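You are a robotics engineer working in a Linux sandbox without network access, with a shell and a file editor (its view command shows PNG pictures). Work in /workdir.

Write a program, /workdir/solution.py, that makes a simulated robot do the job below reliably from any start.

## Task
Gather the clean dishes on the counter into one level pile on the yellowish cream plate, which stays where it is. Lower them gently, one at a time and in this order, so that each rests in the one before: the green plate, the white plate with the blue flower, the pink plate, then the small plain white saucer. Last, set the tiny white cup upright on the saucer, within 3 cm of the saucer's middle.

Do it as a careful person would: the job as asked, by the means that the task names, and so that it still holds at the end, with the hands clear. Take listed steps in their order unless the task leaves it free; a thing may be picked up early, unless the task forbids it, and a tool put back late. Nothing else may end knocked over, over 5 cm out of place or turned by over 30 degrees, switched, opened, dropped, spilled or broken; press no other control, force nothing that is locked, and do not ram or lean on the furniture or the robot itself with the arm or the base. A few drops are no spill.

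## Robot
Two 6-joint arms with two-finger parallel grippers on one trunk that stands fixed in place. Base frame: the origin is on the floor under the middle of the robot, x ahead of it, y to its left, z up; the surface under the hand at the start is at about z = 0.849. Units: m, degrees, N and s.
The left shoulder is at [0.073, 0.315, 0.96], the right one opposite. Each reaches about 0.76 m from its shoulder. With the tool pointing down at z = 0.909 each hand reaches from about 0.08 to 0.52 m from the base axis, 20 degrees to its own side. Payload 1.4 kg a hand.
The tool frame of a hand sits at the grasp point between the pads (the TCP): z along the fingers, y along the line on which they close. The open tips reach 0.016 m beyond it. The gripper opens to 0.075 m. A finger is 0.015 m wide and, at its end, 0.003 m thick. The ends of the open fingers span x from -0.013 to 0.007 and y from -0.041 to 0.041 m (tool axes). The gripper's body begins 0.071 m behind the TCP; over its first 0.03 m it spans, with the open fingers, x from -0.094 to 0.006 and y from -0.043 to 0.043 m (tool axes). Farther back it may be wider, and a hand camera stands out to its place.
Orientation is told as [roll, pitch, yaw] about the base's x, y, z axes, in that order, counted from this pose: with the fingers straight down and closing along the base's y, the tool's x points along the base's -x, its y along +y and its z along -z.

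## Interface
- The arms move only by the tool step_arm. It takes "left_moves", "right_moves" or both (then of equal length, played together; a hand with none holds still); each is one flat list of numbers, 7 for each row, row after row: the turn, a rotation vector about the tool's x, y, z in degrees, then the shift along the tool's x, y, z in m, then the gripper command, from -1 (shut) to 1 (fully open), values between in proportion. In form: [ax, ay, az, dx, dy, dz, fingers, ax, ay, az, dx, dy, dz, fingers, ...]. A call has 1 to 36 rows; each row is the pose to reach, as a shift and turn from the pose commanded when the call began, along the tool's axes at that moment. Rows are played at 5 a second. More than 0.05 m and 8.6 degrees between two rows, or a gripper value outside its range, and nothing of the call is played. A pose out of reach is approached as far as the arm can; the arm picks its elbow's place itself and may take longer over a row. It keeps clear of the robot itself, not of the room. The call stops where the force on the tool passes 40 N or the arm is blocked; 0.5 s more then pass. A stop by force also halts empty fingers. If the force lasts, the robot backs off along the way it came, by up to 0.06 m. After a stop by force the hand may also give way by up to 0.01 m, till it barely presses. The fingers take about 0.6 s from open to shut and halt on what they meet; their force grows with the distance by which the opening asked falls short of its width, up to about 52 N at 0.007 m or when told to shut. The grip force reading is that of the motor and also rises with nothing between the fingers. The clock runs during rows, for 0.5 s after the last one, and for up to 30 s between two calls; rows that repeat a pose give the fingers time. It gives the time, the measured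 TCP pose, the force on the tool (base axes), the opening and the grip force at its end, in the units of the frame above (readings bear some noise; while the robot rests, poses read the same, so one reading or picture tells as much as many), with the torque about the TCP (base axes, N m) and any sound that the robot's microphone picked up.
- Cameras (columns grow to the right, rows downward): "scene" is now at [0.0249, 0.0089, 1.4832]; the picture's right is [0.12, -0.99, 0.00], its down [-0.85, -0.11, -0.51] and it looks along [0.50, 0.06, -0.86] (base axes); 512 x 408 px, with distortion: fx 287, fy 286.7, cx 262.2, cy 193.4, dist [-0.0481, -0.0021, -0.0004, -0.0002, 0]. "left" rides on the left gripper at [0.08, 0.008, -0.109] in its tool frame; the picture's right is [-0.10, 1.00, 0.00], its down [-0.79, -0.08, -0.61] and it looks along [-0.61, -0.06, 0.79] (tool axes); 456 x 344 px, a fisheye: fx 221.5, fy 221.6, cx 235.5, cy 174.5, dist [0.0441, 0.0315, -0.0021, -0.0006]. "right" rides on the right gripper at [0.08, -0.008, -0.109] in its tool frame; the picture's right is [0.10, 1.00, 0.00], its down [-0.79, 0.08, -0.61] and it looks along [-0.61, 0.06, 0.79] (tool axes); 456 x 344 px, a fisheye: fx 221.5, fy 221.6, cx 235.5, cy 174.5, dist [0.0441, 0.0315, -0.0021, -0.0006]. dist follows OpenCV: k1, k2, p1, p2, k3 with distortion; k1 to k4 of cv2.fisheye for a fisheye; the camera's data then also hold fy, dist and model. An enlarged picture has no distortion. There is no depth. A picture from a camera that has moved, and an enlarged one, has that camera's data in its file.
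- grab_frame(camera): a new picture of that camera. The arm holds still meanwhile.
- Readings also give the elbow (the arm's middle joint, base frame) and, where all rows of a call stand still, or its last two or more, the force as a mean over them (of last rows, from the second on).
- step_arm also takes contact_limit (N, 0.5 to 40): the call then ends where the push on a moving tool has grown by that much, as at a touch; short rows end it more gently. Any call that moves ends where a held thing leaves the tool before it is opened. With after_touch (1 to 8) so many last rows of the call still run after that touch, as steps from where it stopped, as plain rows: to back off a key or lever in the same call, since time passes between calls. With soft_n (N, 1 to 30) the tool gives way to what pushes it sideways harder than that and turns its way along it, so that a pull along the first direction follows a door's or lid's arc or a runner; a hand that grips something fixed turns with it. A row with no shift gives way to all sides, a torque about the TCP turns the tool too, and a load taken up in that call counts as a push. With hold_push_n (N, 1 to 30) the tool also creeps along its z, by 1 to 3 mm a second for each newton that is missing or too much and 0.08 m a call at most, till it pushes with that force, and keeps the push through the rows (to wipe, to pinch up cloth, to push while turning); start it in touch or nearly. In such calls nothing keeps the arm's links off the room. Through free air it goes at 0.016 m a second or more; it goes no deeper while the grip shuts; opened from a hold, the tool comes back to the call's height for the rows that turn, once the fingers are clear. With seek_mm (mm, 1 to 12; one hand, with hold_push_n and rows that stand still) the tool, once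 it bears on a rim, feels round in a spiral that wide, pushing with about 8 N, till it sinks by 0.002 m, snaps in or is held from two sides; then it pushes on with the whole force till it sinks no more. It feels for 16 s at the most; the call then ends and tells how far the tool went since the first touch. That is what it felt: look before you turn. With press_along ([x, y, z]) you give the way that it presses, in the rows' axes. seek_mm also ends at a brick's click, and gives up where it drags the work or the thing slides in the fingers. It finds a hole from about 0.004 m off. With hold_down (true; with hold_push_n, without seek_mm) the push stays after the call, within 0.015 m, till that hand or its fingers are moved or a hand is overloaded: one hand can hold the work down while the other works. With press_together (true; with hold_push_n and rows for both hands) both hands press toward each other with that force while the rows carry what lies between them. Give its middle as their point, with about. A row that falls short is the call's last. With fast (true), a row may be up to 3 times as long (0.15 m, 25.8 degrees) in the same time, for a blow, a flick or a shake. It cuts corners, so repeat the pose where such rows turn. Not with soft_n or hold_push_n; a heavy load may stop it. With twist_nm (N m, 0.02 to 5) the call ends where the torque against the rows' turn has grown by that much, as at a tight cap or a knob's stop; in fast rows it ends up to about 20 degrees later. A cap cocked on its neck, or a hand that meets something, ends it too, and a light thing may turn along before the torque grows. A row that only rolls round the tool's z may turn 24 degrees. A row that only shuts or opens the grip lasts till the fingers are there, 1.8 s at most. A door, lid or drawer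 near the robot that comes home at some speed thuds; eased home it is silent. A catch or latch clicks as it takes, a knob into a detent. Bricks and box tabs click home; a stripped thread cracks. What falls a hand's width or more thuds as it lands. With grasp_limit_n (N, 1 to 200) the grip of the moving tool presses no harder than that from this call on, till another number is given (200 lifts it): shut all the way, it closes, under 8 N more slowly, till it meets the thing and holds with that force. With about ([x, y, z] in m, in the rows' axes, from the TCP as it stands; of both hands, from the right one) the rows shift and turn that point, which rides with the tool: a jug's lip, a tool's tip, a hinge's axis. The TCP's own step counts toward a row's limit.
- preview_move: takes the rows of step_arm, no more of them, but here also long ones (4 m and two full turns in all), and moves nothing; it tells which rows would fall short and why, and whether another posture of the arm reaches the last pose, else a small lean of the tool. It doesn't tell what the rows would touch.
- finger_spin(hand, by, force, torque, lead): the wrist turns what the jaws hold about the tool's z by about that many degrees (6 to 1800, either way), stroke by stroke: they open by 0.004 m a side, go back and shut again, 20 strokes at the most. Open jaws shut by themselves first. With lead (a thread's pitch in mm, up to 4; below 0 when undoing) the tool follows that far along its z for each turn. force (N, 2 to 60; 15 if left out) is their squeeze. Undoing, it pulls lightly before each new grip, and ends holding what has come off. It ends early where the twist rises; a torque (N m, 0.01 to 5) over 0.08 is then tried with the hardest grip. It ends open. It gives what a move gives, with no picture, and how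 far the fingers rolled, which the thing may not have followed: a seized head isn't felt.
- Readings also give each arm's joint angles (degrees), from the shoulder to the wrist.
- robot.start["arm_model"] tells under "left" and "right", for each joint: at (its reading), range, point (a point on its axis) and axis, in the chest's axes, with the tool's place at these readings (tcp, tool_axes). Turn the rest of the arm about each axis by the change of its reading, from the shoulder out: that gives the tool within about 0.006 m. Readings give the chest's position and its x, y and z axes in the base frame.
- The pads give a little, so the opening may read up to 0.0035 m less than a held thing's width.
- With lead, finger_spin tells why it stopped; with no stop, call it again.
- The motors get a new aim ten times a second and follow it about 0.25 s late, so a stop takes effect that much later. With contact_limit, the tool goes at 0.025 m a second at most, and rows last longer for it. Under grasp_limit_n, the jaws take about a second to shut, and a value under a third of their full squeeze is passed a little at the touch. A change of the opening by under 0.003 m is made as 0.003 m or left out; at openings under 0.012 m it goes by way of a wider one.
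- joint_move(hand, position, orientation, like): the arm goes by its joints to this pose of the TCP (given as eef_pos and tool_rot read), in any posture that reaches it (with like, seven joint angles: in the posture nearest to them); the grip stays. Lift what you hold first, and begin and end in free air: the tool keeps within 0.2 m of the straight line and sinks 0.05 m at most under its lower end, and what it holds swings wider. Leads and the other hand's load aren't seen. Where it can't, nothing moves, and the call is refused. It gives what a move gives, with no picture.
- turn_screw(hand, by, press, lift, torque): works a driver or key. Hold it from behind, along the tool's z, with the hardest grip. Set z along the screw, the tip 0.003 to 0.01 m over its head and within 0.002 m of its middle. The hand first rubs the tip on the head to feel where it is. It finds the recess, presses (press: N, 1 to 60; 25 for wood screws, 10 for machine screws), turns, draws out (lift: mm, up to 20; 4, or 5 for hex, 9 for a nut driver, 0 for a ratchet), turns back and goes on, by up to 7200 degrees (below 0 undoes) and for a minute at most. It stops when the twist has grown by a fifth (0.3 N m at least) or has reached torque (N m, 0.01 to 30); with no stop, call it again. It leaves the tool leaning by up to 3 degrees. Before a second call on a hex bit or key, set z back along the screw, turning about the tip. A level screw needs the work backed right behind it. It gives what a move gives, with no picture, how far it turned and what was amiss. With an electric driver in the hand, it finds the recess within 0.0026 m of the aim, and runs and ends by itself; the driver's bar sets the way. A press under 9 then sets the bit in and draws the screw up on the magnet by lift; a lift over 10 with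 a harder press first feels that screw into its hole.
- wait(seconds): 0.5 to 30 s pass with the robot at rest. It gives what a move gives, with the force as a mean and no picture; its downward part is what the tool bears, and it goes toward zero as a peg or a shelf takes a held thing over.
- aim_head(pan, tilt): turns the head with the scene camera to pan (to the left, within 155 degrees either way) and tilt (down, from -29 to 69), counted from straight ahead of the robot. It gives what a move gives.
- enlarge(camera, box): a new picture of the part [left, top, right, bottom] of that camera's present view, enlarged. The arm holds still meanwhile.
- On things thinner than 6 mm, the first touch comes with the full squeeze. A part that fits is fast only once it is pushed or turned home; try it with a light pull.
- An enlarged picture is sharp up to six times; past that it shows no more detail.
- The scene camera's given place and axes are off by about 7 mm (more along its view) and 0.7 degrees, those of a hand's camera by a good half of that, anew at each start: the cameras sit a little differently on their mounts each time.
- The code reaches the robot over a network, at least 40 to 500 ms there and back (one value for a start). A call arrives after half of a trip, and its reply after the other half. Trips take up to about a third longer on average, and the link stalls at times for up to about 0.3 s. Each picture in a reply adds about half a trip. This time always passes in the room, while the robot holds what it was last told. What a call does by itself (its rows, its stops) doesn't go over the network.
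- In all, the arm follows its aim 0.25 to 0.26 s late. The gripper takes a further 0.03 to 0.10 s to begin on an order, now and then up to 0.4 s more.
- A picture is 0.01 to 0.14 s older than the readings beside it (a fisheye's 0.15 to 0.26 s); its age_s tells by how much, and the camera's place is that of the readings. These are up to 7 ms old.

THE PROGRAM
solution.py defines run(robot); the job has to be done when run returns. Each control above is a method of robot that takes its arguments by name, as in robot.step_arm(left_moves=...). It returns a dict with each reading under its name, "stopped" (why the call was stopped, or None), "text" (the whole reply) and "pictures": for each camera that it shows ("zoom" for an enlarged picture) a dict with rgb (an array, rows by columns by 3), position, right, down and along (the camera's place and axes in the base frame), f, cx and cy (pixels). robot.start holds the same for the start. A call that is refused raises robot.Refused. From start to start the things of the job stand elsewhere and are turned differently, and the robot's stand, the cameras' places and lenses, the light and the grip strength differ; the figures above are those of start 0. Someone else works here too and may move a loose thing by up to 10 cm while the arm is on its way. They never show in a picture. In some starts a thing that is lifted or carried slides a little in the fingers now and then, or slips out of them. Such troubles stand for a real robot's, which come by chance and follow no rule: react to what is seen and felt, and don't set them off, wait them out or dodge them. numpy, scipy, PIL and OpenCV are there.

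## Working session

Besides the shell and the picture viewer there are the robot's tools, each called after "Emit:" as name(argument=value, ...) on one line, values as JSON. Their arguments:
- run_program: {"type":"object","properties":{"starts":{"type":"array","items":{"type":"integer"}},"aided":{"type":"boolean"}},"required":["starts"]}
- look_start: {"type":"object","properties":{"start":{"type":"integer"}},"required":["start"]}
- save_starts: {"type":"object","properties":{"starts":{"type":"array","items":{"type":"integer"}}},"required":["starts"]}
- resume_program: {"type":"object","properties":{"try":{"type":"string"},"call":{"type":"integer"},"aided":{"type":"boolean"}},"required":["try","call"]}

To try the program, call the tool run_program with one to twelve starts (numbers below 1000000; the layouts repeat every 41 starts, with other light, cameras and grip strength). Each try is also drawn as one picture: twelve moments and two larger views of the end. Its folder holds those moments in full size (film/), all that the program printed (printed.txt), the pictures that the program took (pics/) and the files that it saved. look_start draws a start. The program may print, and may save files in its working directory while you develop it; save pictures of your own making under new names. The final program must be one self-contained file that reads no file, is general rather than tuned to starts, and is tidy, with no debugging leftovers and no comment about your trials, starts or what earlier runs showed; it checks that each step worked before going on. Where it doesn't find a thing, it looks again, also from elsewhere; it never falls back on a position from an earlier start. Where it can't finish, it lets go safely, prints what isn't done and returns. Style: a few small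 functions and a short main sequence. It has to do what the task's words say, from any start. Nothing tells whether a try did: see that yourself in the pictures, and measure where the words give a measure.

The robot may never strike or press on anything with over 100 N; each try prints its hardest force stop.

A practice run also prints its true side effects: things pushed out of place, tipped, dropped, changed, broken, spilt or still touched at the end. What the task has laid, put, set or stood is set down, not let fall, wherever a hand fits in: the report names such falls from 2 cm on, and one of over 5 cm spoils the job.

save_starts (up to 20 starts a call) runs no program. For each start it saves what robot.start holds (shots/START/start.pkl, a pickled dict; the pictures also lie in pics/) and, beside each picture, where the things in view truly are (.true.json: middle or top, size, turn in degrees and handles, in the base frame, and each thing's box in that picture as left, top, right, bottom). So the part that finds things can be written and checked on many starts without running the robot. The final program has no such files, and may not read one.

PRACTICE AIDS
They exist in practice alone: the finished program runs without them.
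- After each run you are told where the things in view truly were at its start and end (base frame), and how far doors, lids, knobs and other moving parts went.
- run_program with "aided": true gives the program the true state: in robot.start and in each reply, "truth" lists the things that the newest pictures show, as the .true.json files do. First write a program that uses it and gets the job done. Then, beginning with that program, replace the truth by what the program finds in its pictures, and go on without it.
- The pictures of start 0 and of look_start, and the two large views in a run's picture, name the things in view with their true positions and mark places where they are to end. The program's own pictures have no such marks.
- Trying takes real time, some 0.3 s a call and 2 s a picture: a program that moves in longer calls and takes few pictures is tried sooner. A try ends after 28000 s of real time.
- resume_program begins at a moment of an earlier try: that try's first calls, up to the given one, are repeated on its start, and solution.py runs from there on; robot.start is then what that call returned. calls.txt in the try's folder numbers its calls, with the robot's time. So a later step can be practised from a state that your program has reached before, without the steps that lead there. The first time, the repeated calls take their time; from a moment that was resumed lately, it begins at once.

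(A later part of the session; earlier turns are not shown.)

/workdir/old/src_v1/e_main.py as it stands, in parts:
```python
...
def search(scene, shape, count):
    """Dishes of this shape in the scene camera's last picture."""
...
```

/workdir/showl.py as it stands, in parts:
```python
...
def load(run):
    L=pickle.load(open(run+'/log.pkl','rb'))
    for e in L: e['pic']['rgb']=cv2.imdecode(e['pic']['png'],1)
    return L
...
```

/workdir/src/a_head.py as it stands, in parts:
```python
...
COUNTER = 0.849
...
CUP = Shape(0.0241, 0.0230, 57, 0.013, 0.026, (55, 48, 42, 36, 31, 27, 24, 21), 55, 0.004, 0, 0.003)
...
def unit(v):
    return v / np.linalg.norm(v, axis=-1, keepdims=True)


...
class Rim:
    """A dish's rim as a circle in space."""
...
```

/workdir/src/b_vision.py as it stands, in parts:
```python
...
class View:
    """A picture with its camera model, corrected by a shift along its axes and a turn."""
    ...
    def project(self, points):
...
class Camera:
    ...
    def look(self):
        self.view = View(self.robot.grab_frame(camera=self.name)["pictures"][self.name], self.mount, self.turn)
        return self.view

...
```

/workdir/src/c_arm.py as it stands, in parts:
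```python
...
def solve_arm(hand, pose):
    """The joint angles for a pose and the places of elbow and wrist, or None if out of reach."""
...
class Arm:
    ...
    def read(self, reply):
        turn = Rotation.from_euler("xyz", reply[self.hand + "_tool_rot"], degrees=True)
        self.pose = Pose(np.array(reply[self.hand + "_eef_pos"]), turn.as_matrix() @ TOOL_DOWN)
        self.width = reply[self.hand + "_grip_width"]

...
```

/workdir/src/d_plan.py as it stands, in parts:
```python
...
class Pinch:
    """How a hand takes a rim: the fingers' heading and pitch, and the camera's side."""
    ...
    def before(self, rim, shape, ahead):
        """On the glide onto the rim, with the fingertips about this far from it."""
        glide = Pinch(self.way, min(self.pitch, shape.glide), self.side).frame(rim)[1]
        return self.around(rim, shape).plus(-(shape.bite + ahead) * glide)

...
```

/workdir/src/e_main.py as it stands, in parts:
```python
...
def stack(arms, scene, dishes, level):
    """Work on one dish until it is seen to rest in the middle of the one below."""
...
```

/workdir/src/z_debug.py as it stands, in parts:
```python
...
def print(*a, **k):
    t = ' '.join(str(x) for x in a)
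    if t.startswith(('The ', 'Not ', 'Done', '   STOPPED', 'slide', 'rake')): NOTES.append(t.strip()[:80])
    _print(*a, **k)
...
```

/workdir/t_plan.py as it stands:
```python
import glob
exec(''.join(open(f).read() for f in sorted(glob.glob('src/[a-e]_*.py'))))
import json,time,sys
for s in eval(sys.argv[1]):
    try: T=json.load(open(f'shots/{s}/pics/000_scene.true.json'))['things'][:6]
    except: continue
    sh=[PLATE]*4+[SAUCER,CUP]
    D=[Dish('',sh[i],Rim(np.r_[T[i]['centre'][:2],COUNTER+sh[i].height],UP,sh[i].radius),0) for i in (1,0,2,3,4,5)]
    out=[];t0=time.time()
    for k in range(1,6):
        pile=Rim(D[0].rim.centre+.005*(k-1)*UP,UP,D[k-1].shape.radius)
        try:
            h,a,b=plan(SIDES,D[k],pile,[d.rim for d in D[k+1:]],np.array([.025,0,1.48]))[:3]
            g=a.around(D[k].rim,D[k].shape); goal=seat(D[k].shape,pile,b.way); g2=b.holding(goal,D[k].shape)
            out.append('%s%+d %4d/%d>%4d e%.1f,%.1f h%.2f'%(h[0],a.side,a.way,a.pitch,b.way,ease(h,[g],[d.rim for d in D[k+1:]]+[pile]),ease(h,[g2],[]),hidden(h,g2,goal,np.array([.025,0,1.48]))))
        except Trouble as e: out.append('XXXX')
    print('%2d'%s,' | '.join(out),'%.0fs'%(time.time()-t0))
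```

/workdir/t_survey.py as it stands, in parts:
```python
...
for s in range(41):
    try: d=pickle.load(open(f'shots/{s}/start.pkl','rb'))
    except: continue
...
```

```bash
cd /workdir && grep -v '^\s*$' runs/013_start19/printed.txt | cut -c1-220 | sed -n 10,120p
```

```text
   #6 find r24 S at [782.5  97.2 876.1] n [0.5 0.2] d [ 0.1  0.  -0.2] seen 0.97 x1 dt 0.006  T: cus 797 95 861 t0
    left Pinch(way=-20, pitch=31, side=1) 0.7504601891553162
pick cup  [call 15, t 9]
      left at [705.  124.1 943.1] err [-2.2 -0.6  4.5] pitch 31.8 w 0.0262 F [-3.  0.  1.]
   #7 find r24 H at [793.8  95.4 883.5] n [-1.6  3. ] d [11.3 -1.8  7.5] seen 0.96 x4  T: cus 797 95 861 t0
      left at [728.3 121.6 898.6] err [-0.7  1.5 -8.3] pitch 29.6 w 0.0262 F [-5.  2.  1.]
   #8 find r24 H at [792.8  96.3 882.6] n [-1.6  3.5] d [-1.   0.9 -0.9] seen 0.85 x1  T: cus 797 95 861 t0
      left at [738.2 117.6 904.9] err [1.5 0.4 3.9] pitch 27.7 w 0.0262 F [-7.  2.  1.]
   #9 find r24 H at [792.2  94.9 882.4] n [-1.3  3.2] d [-1.1 -0.9  0.1] seen 0.83 x1  T: cus 797 95 861 t0
      left at [745.  114.1 897. ] err [1.2 1.  0.7] pitch 27.9 w 0.0262 F [-8.  2.  1.]
      left at [750.7 110.8 892.5] err [-0.5  0.5  0.5] pitch 28.6 w 0.0262 F [-9.  2.  2.]
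      left at [759.9 108.  887.5] err [0.4 1.  0.3] pitch 28.3 w 0.0262 F [-10.   3.   2.]
      left at [766.6 104.2 883.9] err [ 0.7 -0.3  0.5] pitch 28.5 w 0.0262 F [-10.   4.   1.]
   #10 peek before fingers T: cus 797 95 861 t0
      fingers 0.000 -> 0.0036 at [766.2 104.1 883.5] [call 32]
   #11 peek after fingers T: cus 801 94 872 t32
back_off   [call 33, t 34]
carry   [call 33, t 34]
      left at [766.5 104.2 941. ] err [ 0.3  0.1 -2.5] pitch 29.3 w 0.0034 F [-9.  2. -0.]
      left at [768.1 103.7 963.8] err [ 1.9 -0.4 20.3] pitch 26.6 w 0.0034 F [-6.  2. -1.]
      left at [767.3 103.6 881.7] err [-0.8 -0.1 -1.8] pitch 26.6 w 0.0034 F [-2.  1.  1.]
   #12 peek before fingers T: cus 803 92 870 t33
      fingers 0.021 -> 0.0215 at [767.7 103.6 882.2] [call 42]
   #13 peek after fingers T: cus 813 88 861 t0
   #14 find r24 S at [799.9  89.9 876.1] n [0.5 0.1] d [17.3 -7.3  0.1] seen 0.97 x2 dt 0.007  T: cus 814 87 861 t0
    left Pinch(way=-5, pitch=24, side=-1) 0.7691354987340443
pick cup  [call 49, t 58]
      left at [719.6  96.4 944. ] err [ 0.9 -0.6  5.3] pitch 24.1 w 0.0266 F [-0.  1.  2.]
   #15 find r24 H at [812.8  84.8 889.9] n [-2.3  4. ] d [13.  -5.1 13.7] seen 1.00 x6  T: cus 814 87 861 t0
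      left at [737.   92.8 900.2] err [-3.1  0.3 -7.7] pitch 22.7 w 0.0266 F [-7.  0.  2.]
   #16 find r24 H at [811.8  90.6 889.1] n [-2.2  4.1] d [-1.1  5.8 -0.8] seen 0.97 x1  T: cus 814 87 861 t0
      left at [748.4  94.7 909.5] err [ 0.9 -2.2  5.8] pitch 20.4 w 0.0266 F [-8.  1.  2.]
   #17 find r24 H at [811.9  89.9 888.3] n [-2.4  4. ] d [ 0.9 -0.5 -1. ] seen 0.83 x1  T: cus 814 87 861 t0
      left at [756.8  93.9 900.4] err [-0.2 -1.2  1.1] pitch 20.8 w 0.0266 F [-9.  2.  1.]
      left at [765.9  94.9 896.5] err [0.6 0.7 0.5] pitch 21.4 w 0.0266 F [-13.   3.   3.]
      left at [775.3  93.5 891.6] err [ 0.6  0.4 -0.7] pitch 21.1 w 0.0266 F [-9.  2.  1.]
      left at [781.5  92.4 889.7] err [-0.5  0.1  0.2] pitch 21.5 w 0.0266 F [-10.   2.   2.]
   #18 peek before fingers T: cus 814 87 861 t0
      fingers 0.000 -> 0.0018 at [781.7  92.4 889.9] [call 66]
   #19 peek after fingers T: cus 820 88 875 t39
back_off   [call 67, t 78]
carry   [call 67, t 78]
      left at [781.1  92.3 950.9] err [-0.6 -0.1  1. ] pitch 22.0 w 0.0018 F [16. -4. -2.]
      left at [782.   93.2 949.5] err [ 0.3  0.8 -0.4] pitch 21.5 w 0.0018 F [12. -3. -2.]
      left at [782.5  92.7 892.4] err [ 0.5 -0.5  2.5] pitch 21.0 w 0.0018 F [-1. -1.  1.]
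   #20 peek before fingers T: cus 821 89 878 t40
      fingers 0.020 -> 0.0198 at [782.2  92.5 891.6] [call 74]
   #21 peek after fingers T: cus 831 84 861 t0
   #22 find r24 S at [817.2  86.4 875.8] n [0.5 0.1] d [17.4 -3.5 -0.3] seen 0.98 x2 dt 0.005  T: cus 831 84 861 t0
    left Pinch(way=-30, pitch=21, side=1) 0.7867710537433154
pick cup  [call 81, t 99]
      left at [748.2 126.9 944.3] err [ 2.1 -0.6  6.1] pitch 21.0 w 0.0258 F [-4.  0.  3.]
   #23 find r24 H at [827.1  83.8 884. ] n [-1.1  2.9] d [ 9.8 -2.7  8.2] seen 1.00 x4  T: cus 831 84 861 t0
      left at [759.7 122.4 893.8] err [-3.1  0.8 -6.1] pitch 19.6 w 0.0258 F [-8.  2.  1.]
   #24 find r24 H at [826.8  84.7 883.3] n [-0.9  3.3] d [-0.3  0.9 -0.7] seen 0.95 x1  T: cus 831 84 861 t0
      left at [772.5 117.4 900.6] err [1.5 0.2 4.7] pitch 17.5 w 0.0258 F [-8.  2.  0.]
   #25 find r24 H at [825.3  82.4 883.1] n [-0.9  3.4] d [-1.8 -1.8 -0. ] seen 0.94 x1  T: cus 831 84 861 t0
      left at [778.5 112.8 892. ] err [ 1.4  1.9 -0.8] pitch 18.1 w 0.0258 F [-9.  3.  1.]
      left at [782.8 105.3 890.2] err [-1.6 -1.3  0.3] pitch 18.6 w 0.0258 F [-8.  2.  2.]
      left at [792.8 102.1 885.7] err [ 0.1  0.5 -1. ] pitch 19.1 w 0.0258 F [-18.   5.   3.]
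      left at [804.1  97.5 912.3] err [ 5.  -0.3 28.1] pitch 14.8 w 0.0256 F [-13.   5.   3.]
   #26 peek before fingers T: cus 831 84 861 t0
      fingers 0.000 -> 0.0000 at [800.3  98.1 885.8] [call 98]
   #27 peek after fingers T: cus 839 78 861 t0
back_off   [call 99, t 120]
   #28 find r24 S at [823.7  80.9 876.8] n [0.6 0.1] d [ 6.4 -5.6  1. ] seen 0.95 x1 dt 0.006  T: cus 839 78 861 t0
SUMMARY ok31/75 ok24/77 FAIL21 the fingers did not get hold o FAR
```

```bash
cd /workdir && ls runs/013_start8 && sed -n 20,32p runs/013_start8/calls.txt | cut -c1-400; cat t_lim.py; cat src/x_fric.py
```

```text
calls.txt
film
film.png
log.pkl
pics
printed.txt
solution.py
20 17.9 s enlarge
21 21.3 s step_arm
22 21.4 s grab_frame
23 21.6 s enlarge
24 22.9 s step_arm
25 22.9 s grab_frame
26 23.1 s enlarge
27 24.4 s step_arm
28 25.6 s step_arm
29 28.2 s step_arm
30 30.2 s step_arm
31 32.6 s joint_move
32 34.0 s joint_move
import glob,json
exec(''.join(open(f).read() for f in sorted(glob.glob('src/[a-e]_*.py'))))
for s in range(41):
    try: T=json.load(open(f'shots/{s}/pics/000_scene.true.json'))['things']
    except: continue
    c=[t for t in T if t['name']=='custard cup'][0]['centre']; sa=[t for t in T if t['name']=='lime saucer'][0]['centre']
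    d=lambda c: min(np.hypot(c[0]-.06,c[1]-.3),np.hypot(c[0]-.06,c[1]+.3))
    if d(c)>.745 or d(sa)>.72: print(s,c,round(d(c),3),sa,round(d(sa),3))
for sh in (CUP,SAUCER):
  for d in np.arange(.76,.88,.005):
    D=Dish('',sh,Rim(shoulder('left')*[1,1,0]+d*heading(-15)+(COUNTER+sh.height)*UP,UP,sh.radius),0)
    o=sorted([(round(m,2),p.way,p.pitch,p.side) for side in (1,-1) for m,p,g in takes('left',side,D,[])])
    print(round(d,3),len(o),o[-1:] )
    if not o: break

import pickle
def forward(hand, angles):
    m = -SIDES[hand]
    pan, lift, elbow, wrist, bend, roll = angles
    R0 = Rotation.from_euler("Z", m * pan, degrees=True).as_matrix()
    def link(a, L): a = np.radians(a); return L * np.array([np.sin(a), 0, np.cos(a)])
    lean = lift + elbow + wrist
    p = np.array([0.02, 0, 0]) + link(lift, UPPER_ARM) + link(lift + elbow - FOREARM_KINK, FOREARM) + link(lean, WRIST)
    axes = R0 @ Rotation.from_euler("YXZ", [lean, m * (bend - 90), m * roll], degrees=True).as_matrix()
    return Pose(shoulder(hand) + R0 @ p + axes @ WRIST_TO_TCP, axes)

def run(robot):
    out = []
    arms = {h: Arm(robot, h) for h in SIDES}
    for a in arms.values(): a.park()
    for hand, dist, pitch in (('left', 0.70, 33), ('left', 0.42, 30), ('right', 0.70, 33)):
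        a = arms[hand]; way = -10 * SIDES[hand]
        goal = Pose(shoulder(hand) + dist * heading(way) + 0.04 * UP, tool_axes(way, pitch, 1))
        a.draw_in(way, 1); a.jump(goal)
        q0 = solve_arm(hand, goal)[0]
        print(np.round(forward(hand, q0).tcp - goal.tcp, 5))
        r = robot.wait(seconds=0.5)
        cmd = goal
        rec = [(q0, np.delete(r[hand + '_joint angles'], 2), solve_arm(hand, a.pose)[0], r[hand + '_wrist_force'])]
        for d in [-.5, -1, -1.5, -2, -2.5, -3, -2.5, -2, -1.5, -1, -.5, 0, .5, 1, .5, 0, -.5, -1, -1.5, -2, -3, 1, -3, 1, 1, 1, -1, -1]:
            p = forward(hand, q0 + d)
            rows = []
            for s in (0.34, 0.67, 1, 1):
                x = cmd.toward(p, s)
                rows += [*Rotation.from_matrix(cmd.axes.T @ x.axes).as_rotvec(degrees=True), *cmd.axes.T @ (x.tcp - cmd.tcp), 0]
            r = robot.step_arm(**{hand + '_moves': [float(v) for v in rows]}); a.read(r); cmd = p
            rec.append((q0 + d, np.delete(r[hand + '_joint angles'], 2), solve_arm(hand, a.pose)[0], r[hand + '_wrist_force']))
        out.append((hand, dist, rec))
        a.park()
    pickle.dump(out, open('fric.pkl', 'wb'))
```

```bash
cd /workdir && cat > t_r8.py <<'E'
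import glob
exec(''.join(open(f).read() for f in sorted(glob.glob('src/[a-e]_*.py'))))
np.set_printoptions(precision=1,suppress=True)
def show(hand,c,n,p):
    n=np.radians(n); rim=Rim(np.array(c)/1000,unit(np.array([n[0],n[1],1.])),CUP.radius)
    for a in (0.024,0.014,0.005,-0.005,-0.013):
        g=p.before(rim,CUP,a); s=solve_arm(hand,g)
        print(a,g.tcp*1000,None if s is None else s[0])
show('right',[816,-63.5,832],[6.1,4.1],Pinch(5,24,1))
show('right',[821.8,-60.4,842],[4.4,4.3],Pinch(20,21,-1))
show('left',[826,84,883.1],[-1.1,2.9],Pinch(-30,21,1))
E
python3 t_r8.py
```

```text
0.024 [755.3 -67.5 856.3] [ 18.   74.4  40.8   6.1 102.8  93.6]
0.014 [764.  -67.  851.2] [ 17.8  79.6  31.4  10.2 102.6  93.5]
0.005 [771.7 -66.6 846.7] None
-0.005 [780.3 -66.2 841.6] None
-0.013 [787.2 -65.8 837.6] None
0.024 [762.6 -81.1 863.7] [ 21.2  75.1  42.2  -0.7  92.1 -91.8]
0.014 [771.1 -78.2 859.2] [ 21.2  80.3  32.5   3.8  92.1 -91.8]
0.005 [778.7 -75.6 855.2] None
-0.005 [787.2 -72.7 850.7] None
-0.013 [793.9 -70.4 847.1] None
0.024 [769.9 117.  895.9] [ 14.3  67.3  56.7 -14.6  74.5 -93.3]
0.014 [778.  112.1 892.7] [ 14.5  70.5  50.8 -12.1  74.7 -93.2]
0.005 [785.4 107.8 889.8] [ 14.8  73.9  44.7  -9.3  74.9 -93.1]
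-0.005 [793.5 102.9 886.6] [ 15.   78.6  35.9  -5.2  75.2 -93. ]
-0.013 [800.   99.1 884.1] [ 15.2  84.4  24.6   0.3  75.3 -93. ]
```

```bash
cd /workdir && cat > t_armerr.py <<'E'
import glob,re,numpy as np,sys
for f in sorted(glob.glob('runs/01[0-9]_*/printed.txt')):
    L=open(f).read().split('\n'); hand=None; out=[]
    for i,l in enumerate(L):
        if l.startswith('pick'):
            name=l.split()[1]; hand=L[i+1].split()[0]; last=None
            for m in L[i+1:i+14]:
                g=re.search(r'find r\d+ H at \[(.*?)\] n \[(.*?)\].*T: \w+ (\S+) (\S+)',m)
                if g: last=g
                if m.startswith(('carry','back')): break
            if last and hand in('left','right') and name in sys.argv[1:]:
                c=np.array(last.group(1).split(),float); n=np.array(last.group(2).split(),float); t=np.array([last.group(3),last.group(4)],float)
                sh=np.array([60,300*(1 if hand=='left' else -1)]); u=(t-sh)/np.linalg.norm(t-sh); v=np.array([-u[1],u[0]])
                out.append('%s%s sp%.0f r%+.0f t%+.0f z%+.0f nr%+.1f nt%+.1f'%(name[:2],hand[0],np.linalg.norm(t-sh),(c[:2]-t)@u,(c[:2]-t)@v,c[2]-872,n@u,n@v))
    print(f[5:-12],' | '.join(out[:3]))
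E
python3 t_armerr.py cup saucer
```

```text
010_start0 
010_start10 
010_start11 
010_start12 
010_start13 
010_start14 
010_start15 
010_start16 
010_start4 
010_start6 
010_start7 
010_start8 
011_start17 
011_start18 
011_start19 
011_start2 
011_start20 
011_start21 
011_start22 
011_start23 
011_start27 
011_start30 
011_start4 
011_start8 
012_start10 
012_start19 
012_start30 
012_start4 
013_start19 cul sp765 r-5 t-1 z+10 nr-2.1 nt+2.7 | cul sp784 r-3 t+2 z+16 nr-3.4 nt+3.2 | cul sp801 r-5 t-3 z+11 nr-1.8 nt+3.0
013_start2 cul sp778 r-3 t-4 z+15 nr-2.7 nt+0.4
013_start21 cul sp645 r+3 t-4 z+3 nr-0.3 nt-1.4 | cul sp647 r+4 t+1 z+1 nr-0.2 nt-1.3 | cul sp612 r+3 t-4 z+2 nr-0.4 nt-1.1
013_start23 cul sp607 r+5 t-9 z+7 nr-1.7 nt-1.5 | cul sp609 r+3 t-5 z+2 nr-0.9 nt-1.7 | cur sp654 r+3 t+5 z+3 nr-0.6 nt+1.0
013_start27 cur sp779 r+4 t+9 z+8 nr-2.0 nt+4.9
013_start30 cur sp682 r+1 t+5 z+8 nr-1.8 nt+0.7 | cur sp679 r+4 t+4 z+8 nr-1.5 nt+0.4 | cul sp681 r+5 t-13 z+24 nr-4.7 nt-0.6
013_start4 cul sp736 r-0 t-6 z+9 nr-1.4 nt-2.2 | cul sp743 r+0 t-3 z+7 nr-1.5 nt-1.4
013_start8 cur sp778 r+15 t-9 z-40 nr+7.1 nt+2.0 | cur sp778 r+21 t-7 z-30 nr+5.5 nt+2.7 | cur sp778 r+13 t-9 z-44 nr+7.7 nt+1.9
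```

View /workdir/runs/013_start8/film.png

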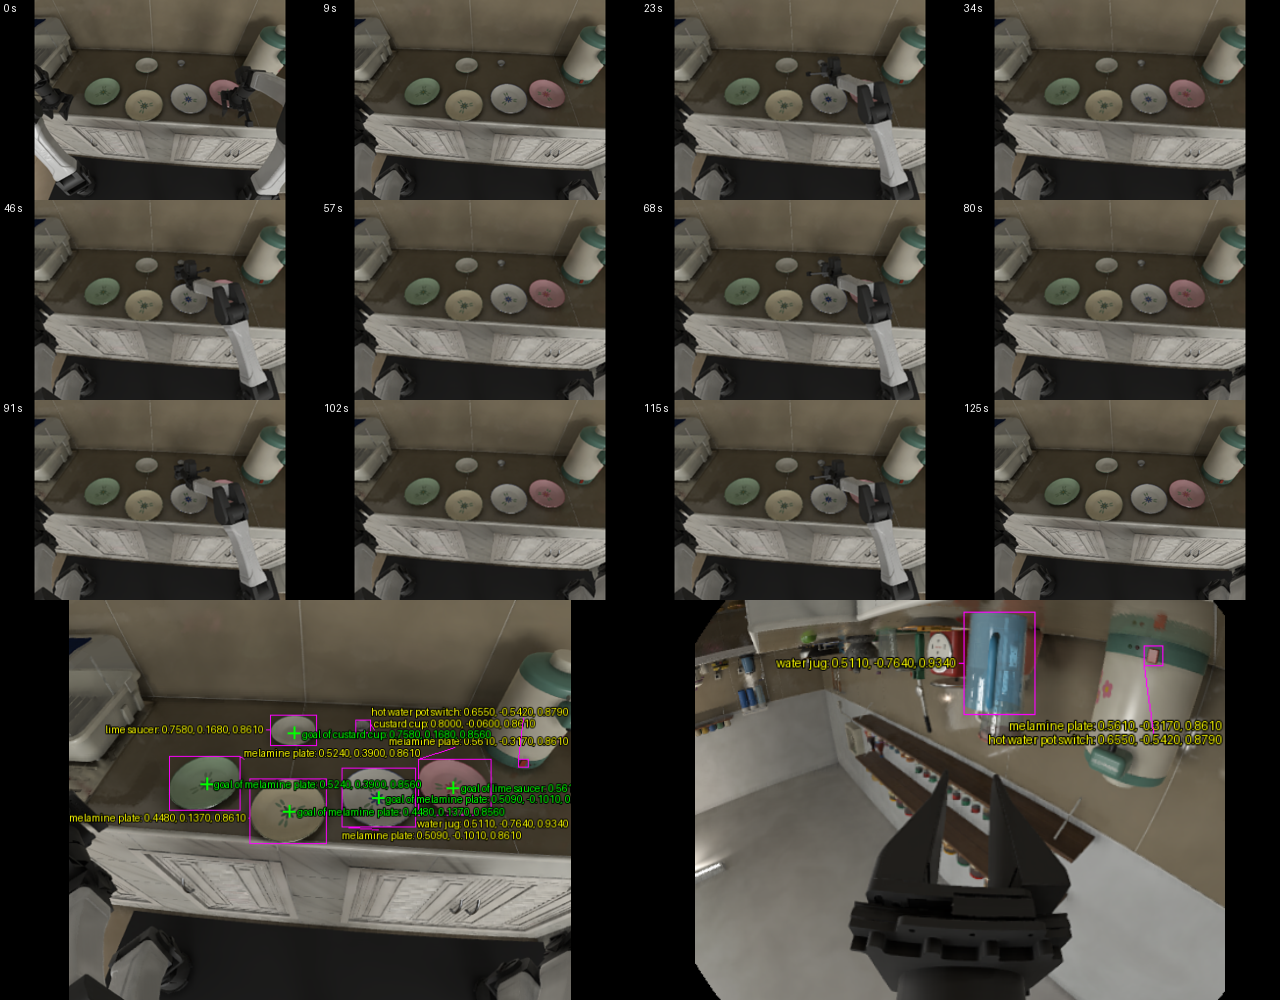

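```bash
cd /workdir && cat > t_armerr.py <<'E'
import glob,re,numpy as np,sys
for f in sorted(glob.glob('runs/%s*/printed.txt'%sys.argv[1])):
    L=open(f).read().split('\n'); hand=None; out=[]
    for i,l in enumerate(L):
        if l.startswith('pick'):
            name=l.split()[1]; hand=None; last=None
            for m in L[i+1:i+14]:
                if not hand and m.split() and m.split()[0] in('left','right'): hand=m.split()[0]
                g=re.search(r'find r\d+ H at \[(.*?)\] n \[(.*?)\].*T: \w+ (\S+) (\S+)',m)
                if g: last=g
                if m.startswith(('carry','back')): break
            if last and hand in('left','right'):
                c=np.array(last.group(1).split(),float); n=np.array(last.group(2).split(),float); t=np.array([last.group(3),last.group(4)],float)
                sh=np.array([60,300*(1 if hand=='left' else -1)]); u=(t-sh)/np.linalg.norm(t-sh); v=np.array([-u[1],u[0]])
                out.append('%s%s %.0f r%+.0f z%+.0f n%+.0f'%(name[:1],hand[0].upper(),np.linalg.norm(t-sh)/10,(c[:2]-t)@u,c[2]-872,n@u))
    print(f[5:-12],'|'.join(out[:5]))
E
python3 t_armerr.py '01[01]'
```

```text
010_start0 gL 44 r+5 z-8 n+1|wR 50 r-4 z+15 n-2|pL 72 r+5 z-1 n-1|sL 62 r+3 z-5 n+1|cL 64 r+3 z-1 n+0
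010_start10 gL 45 r+2 z-13 n+2|wL 55 r+9 z-26 n+3|pL 67 r+15 z-25 n+2|sL 65 r+4 z-17 n+3|cL 74 r+9 z-13 n+2
010_start11 gL 51 r+6 z-31 n+4|wR 36 r+9 z-18 n+7|pR 45 r+11 z-24 n+6|sL 71 r+5 z-16 n+3|cR 58 r+5 z-16 n+4
010_start12 gL 45 r+9 z-21 n+3|wR 41 r+8 z-15 n+3|pR 39 r+2 z-10 n+1|sL 66 r+6 z-18 n+3|cR 70 r+4 z-11 n+2
010_start13 gL 42 r+5 z-11 n+2|wR 45 r+4 z-14 n+2|pL 73 r-4 z-21 n+3|sL 60 r+5 z-20 n+4|cR 76 r+3 z-5 n+1
010_start14 gL 40 r+1 z-17 n-0|wR 44 r+3 z-19 n+3|pL 75 r+10 z+1 n-1|sL 66 r+2 z-7 n+1|cL 77 r+6 z+3 n-1
010_start15 gR 81 r+7 z+2 n+0|wR 46 r+8 z-11 n+3|pR 40 r-6 z-2 n-1|sL 66 r+1 z+4 n-0|cR 75 r+3 z-5 n+1
010_start16 gL 49 r-9 z+14 n-3|wL 56 r+1 z+21 n-4|pL 74 r+5 z+26 n-5|sL 71 r-4 z+18 n-3|cL 78 r-3 z+18 n-3
010_start4 gL 38 r+8 z-10 n-1|wL 55 r+2 z+10 n-1|pL 75 r+2 z+15 n-2|pL 61 r+3 z+9 n-1|sL 63 r+0 z+4 n-1
010_start6 gL 41 r-1 z+4 n-2|gL 41 r-2 z+5 n-2|wR 51 r+2 z-7 n+1|pR 43 r-0 z+0 n+1|sL 70 r-6 z+29 n-5
010_start7 gL 43 r+10 z-24 n+2|wR 42 r+2 z+10 n-1|pR 44 r-3 z-11 n-0|sL 65 r+8 z-28 n+4|cL 71 r+6 z-16 n+4
010_start8 gL 47 r-7 z+11 n-3|wR 49 r+11 z-40 n+6|pR 50 r+5 z-39 n+6|pR 59 r+13 z-23 n+5
011_start17 gL 57 r+2 z+12 n-3|wR 49 r+8 z-18 n+3|pR 41 r-0 z-16 n+2|sL 69 r+1 z+10 n-3|cR 78 r+10 z-10 n+2
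011_start18 gL 42 r-2 z+2 n-2|wL 57 r-1 z+13 n-2|pR 52 r+2 z-2 n-1|sL 68 r-3 z+15 n-2|cL 69 r+1 z+12 n-2
011_start19 gL 39 r+8 z-3 n+0|wL 53 r+3 z+8 n-2|pL 78 r+1 z+21 n-3|sL 64 r+1 z+15 n-2|cL 76 r+0 z+15 n-3
011_start2 gL 45 r+6 z-6 n-0|wL 55 r+2 z+15 n-2|pL 76 r+8 z+18 n-4|sL 65 r-0 z+8 n-2|sL 70 r-2 z+9 n-2
011_start20 gL 46 r+6 z-18 n+4|gL 46 r+5 z-17 n+4|gL 46 r+17 z-20 n+3|gL 46 r+8 z-18 n+3|wL 56 r+6 z-14 n+1
011_start21 gL 43 r+3 z-12 n+1|wR 53 r+6 z-9 n+1|pL 71 r+7 z+6 n-2|sL 69 r+3 z+0 n+0|cL 65 r+3 z+5 n-1
011_start22 gR 63 r+3 z-6 n+1|wL 70 r+3 z-18 n+3|pR 40 r-0 z-15 n+2|sL 66 r+5 z-18 n+3|cR 68 r+3 z-7 n+2
011_start23 gL 40 r+8 z-14 n-1|wR 40 r-0 z-4 n-1|pR 46 r-6 z-1 n-1|sL 63 r+0 z+3 n-1|cL 61 r+3 z+2 n-1
011_start27 gL 52 r-3 z+3 n-2|wL 57 r+5 z+8 n-2|pR 44 r-9 z-12 n-1|sL 67 r+5 z-1 n+1|cR 78 r+4 z+7 n-2
011_start30 gL 49 r-12 z+20 n-5|wL 61 r-1 z+35 n-5|pL 79 r+3 z+42 n-6|sL 78 r-8 z+28 n-5|cL 68 r+5 z+25 n-5
011_start4 gL 38 r+4 z-9 n-1|wL 55 r+3 z+10 n-1|pL 75 r+7 z+12 n-3|sL 63 r+0 z+4 n-1|cL 74 r+0 z+9 n-2
011_start8 gL 47 r-4 z+10 n-3|wR 49 r+25 z-44 n+6|pR 50 r+16 z-41 n+7|sL 71 r-5 z+15 n-3|cR 78 r+11 z-36 n+6
```

```bash
cd /workdir && python3 - <<'E'
import glob,re,numpy as np,json
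for f in sorted(glob.glob('runs/*/printed.txt')):
    last={}
    for l in open(f):
        if 'T:' in l:
            for m in re.finditer(r'(cus|lim) (-?\d+) (-?\d+) (\d+) t(\d+)',l):
                p=np.array([int(m.group(2)),int(m.group(3))]); k=m.group(1)
                if m.group(4)=='861':
                    if k in last and np.linalg.norm(p-last[k])>25: print(f[5:-12],k,last[k],p,'moved %.0f'%np.linalg.norm(p-last[k]),'span %.0f -> %.0f'%(np.hypot(last[k][0]-60,abs(last[k][1])-300),np.hypot(p[0]-60,abs(p[1])-300)))
                    last[k]=p
C=[];Q=[]
for s in range(41):
    try: T=json.load(open(f'shots/{s}/pics/000_scene.true.json'))['things']
    except: continue
    c=[t for t in T if t['name']=='custard cup'][0]['centre']; C.append((round(np.hypot(c[0]-.06,abs(c[1])-.3),3),s,c[:2]))
print(sorted(C))
E
python3 t_plan.py "[2,8,16,17,27,4,19]" | cut -c1-250
```

```text
009_start2 cus [792  35] [817 -12] moved 53 span 778 -> 810
010_start4 cus [766  91] [858  73] moved 94 span 736 -> 830
011_start2 lim [694 430] [748 420] moved 55 span 647 -> 698
013_start21 cus [674  96] [626  67] moved 56 span 647 -> 612
013_start4 cus [772  86] [830  41] moved 73 span 743 -> 812
[(np.float64(0.554), 3, [0.586, 0.127]), (np.float64(0.561), 25, [0.608, 0.178]), (np.float64(0.58), 11, [0.625, -0.168]), (np.float64(0.607), 23, [0.612, 0.047]), (np.float64(0.608), 35, [0.659, 0.196]), (np.float64(0.621), 28, [0.655, -0.122]), (np.float64(0.638), 0, [0.675, 0.131]), (np.float64(0.645), 21, [0.673, 0.099]), (np.float64(0.649), 32, [0.638, 0.004]), (np.float64(0.651), 36, [0.641, 0.007]), (np.float64(0.673), 5, [0.683, -0.045]), (np.float64(0.682), 30, [0.674, -0.003]), (np.float64(0.684), 22, [0.732, -0.172]), (np.float64(0.69), 7, [0.693, -0.025]), (np.float64(0.691), 24, [0.691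, 0.019]), (np.float64(0.691), 39, [0.71, -0.065]), (np.float64(0.695), 18, [0.71, 0.054]), (np.float64(0.695), 31, [0.742, 0.166]), (np.float64(0.697), 6, [0.732, -0.115]), (np.float64(0.699), 34, [0.745, 0.163]), (np.float64(0.7), 12, [0.711, -0.044]), (np.float64(0.704), 20, [0.757, 0.203]), (np.float64(0.707), 29, [0.76, -0.2]), (np.float64(0.712), 38, [0.712, 0.014]), (np.float64(0.713), 26, [0.748, 0.114]), (np.float64(0.736), 4, [0.766, 0.091]), (np.float64(0.741), 10, [0.786, 0.15]), (np.float64(0.749), 15, [0.78, -0.094]), (np.float64(0.75), 33, [0.767, -0.051]), (np.float64(0.765), 13, [0.776, -0.032]), (np.float64(0.765), 19, [0.797, 0.095]), (np.float64(0.766), 14, [0.765, -0.001]), (np.float64(0.775), 16, [0.795, 0.054]), (np.float64(0.775), 17, [0.793, -0.047]), (np.float64(0.778), 2, [0.792, 0.035]), (np.float64(0.778), 8, [0.8, -0.06]), (np.float64(0.779), 27, [0.799, -0.053])]
 2 l-1   10/27> -25 e1.0,1.0 h0.08 | l-1  -30/27> -35 e1.0,1.0 h0.04 | l-1  -50/27> -45 e1.0,1.0 h0.00 | l+1   -5/33> -20 e1.0,1.0 h0.17 | l+1  -25/21> -20 e1.0,1.0 h0.62 3s
 8 l-1   -5/27> -45 e1.0,1.0 h0.00 | r+1   35/27>  45 e1.0,1.0 h0.12 | r+1    5/27>  45 e1.0,1.0 h0.12 | l-1  -15/33> -20 e1.0,1.0 h0.17 | r+1   15/21>  40 e1.0,1.0 h1.00 3s
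16 l-1   10/27> -25 e1.0,1.0 h0.08 | l-1  -40/27> -45 e1.0,1.0 h0.00 | l-1  -55/27> -45 e1.0,1.0 h0.00 | l-1  -15/33> -10 e1.0,1.0 h0.21 | l-1  -10/24> -10 e1.0,1.0 h0.92 3s
17 l+1    5/27> -20 e1.0,1.0 h0.12 | r+1   25/27>  40 e1.0,1.0 h0.12 | r+1    5/27>  40 e1.0,1.0 h0.12 | l-1  -15/33> -20 e1.0,1.0 h0.17 | r-1   30/24>  45 e1.0,1.0 h1.00 3s
27 l-1   20/27> -25 e1.0,1.0 h0.08 | l-1  -40/27> -25 e1.0,1.0 h0.08 | r+1    0/27>  40 e1.0,1.0 h0.12 | l-1  -35/33> -55 e1.0,1.0 h0.00 | r+1   15/21>  40 e1.0,1.0 h1.00 3s
 4 l-1   -5/27> -45 e1.0,1.0 h0.00 | l+1  -50/27>  -5 e1.0,1.0 h0.12 | l-1  -55/27> -45 e1.0,1.0 h0.00 | l-1    5/33> -30 e1.0,1.0 h0.12 | l+1  -20/36> -30 e1.0,1.0 h0.54 3s
19 l-1   -5/27> -45 e1.0,1.0 h0.00 | r+1   50/27>  50 e1.0,1.0 h0.12 | l-1  -50/27> -40 e1.0,1.0 h0.00 | l-1    5/33> -55 e1.0,1.0 h0.00 | l+1  -20/27> -25 e1.0,1.0 h0.58 3s
```

```bash
cd /workdir && cat > t_top.py <<'E'
import glob,pickle,sys
exec(''.join(open(f).read() for f in sorted(glob.glob('src/[a-e]_*.py'))))
ims=[]
for s in eval(sys.argv[1]):
    st=pickle.load(open(f'shots/{s}/start.pkl','rb')); v=View(st['pictures']['scene'])
    xs,ys=np.arange(1.15,0.25,-0.0025),np.arange(0.6,-0.6,-0.0025)
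    g=np.stack(np.meshgrid(xs,ys,[COUNTER],indexing='ij'),-1)[:,:,0]
    p=v.project(g).astype(np.float32)
    im=cv2.remap(v.data['rgb'],p[...,0],p[...,1],cv2.INTER_LINEAR)
    im=(255*(im/255.)**0.6).astype(np.uint8)
    for x in (0.8,0.9,1.0): cv2.line(im,(0,int((1.15-x)/.0025)),(40,int((1.15-x)/.0025)),(255,0,0),1); cv2.line(im,(220,int((1.15-x)/.0025)),(230,int((1.15-x)/.0025)),(255,0,0),1)
    cv2.putText(im,str(s),(5,20),0,0.6,(255,255,0),2); ims.append(im)
cv2.imwrite('v/top.png',np.vstack([np.hstack(ims[i:i+3]) for i in range(0,len(ims),3)])[...,::-1])
E
python3 t_top.py "[2,8,4,27,3,19]"
```

```text
(no output)
```

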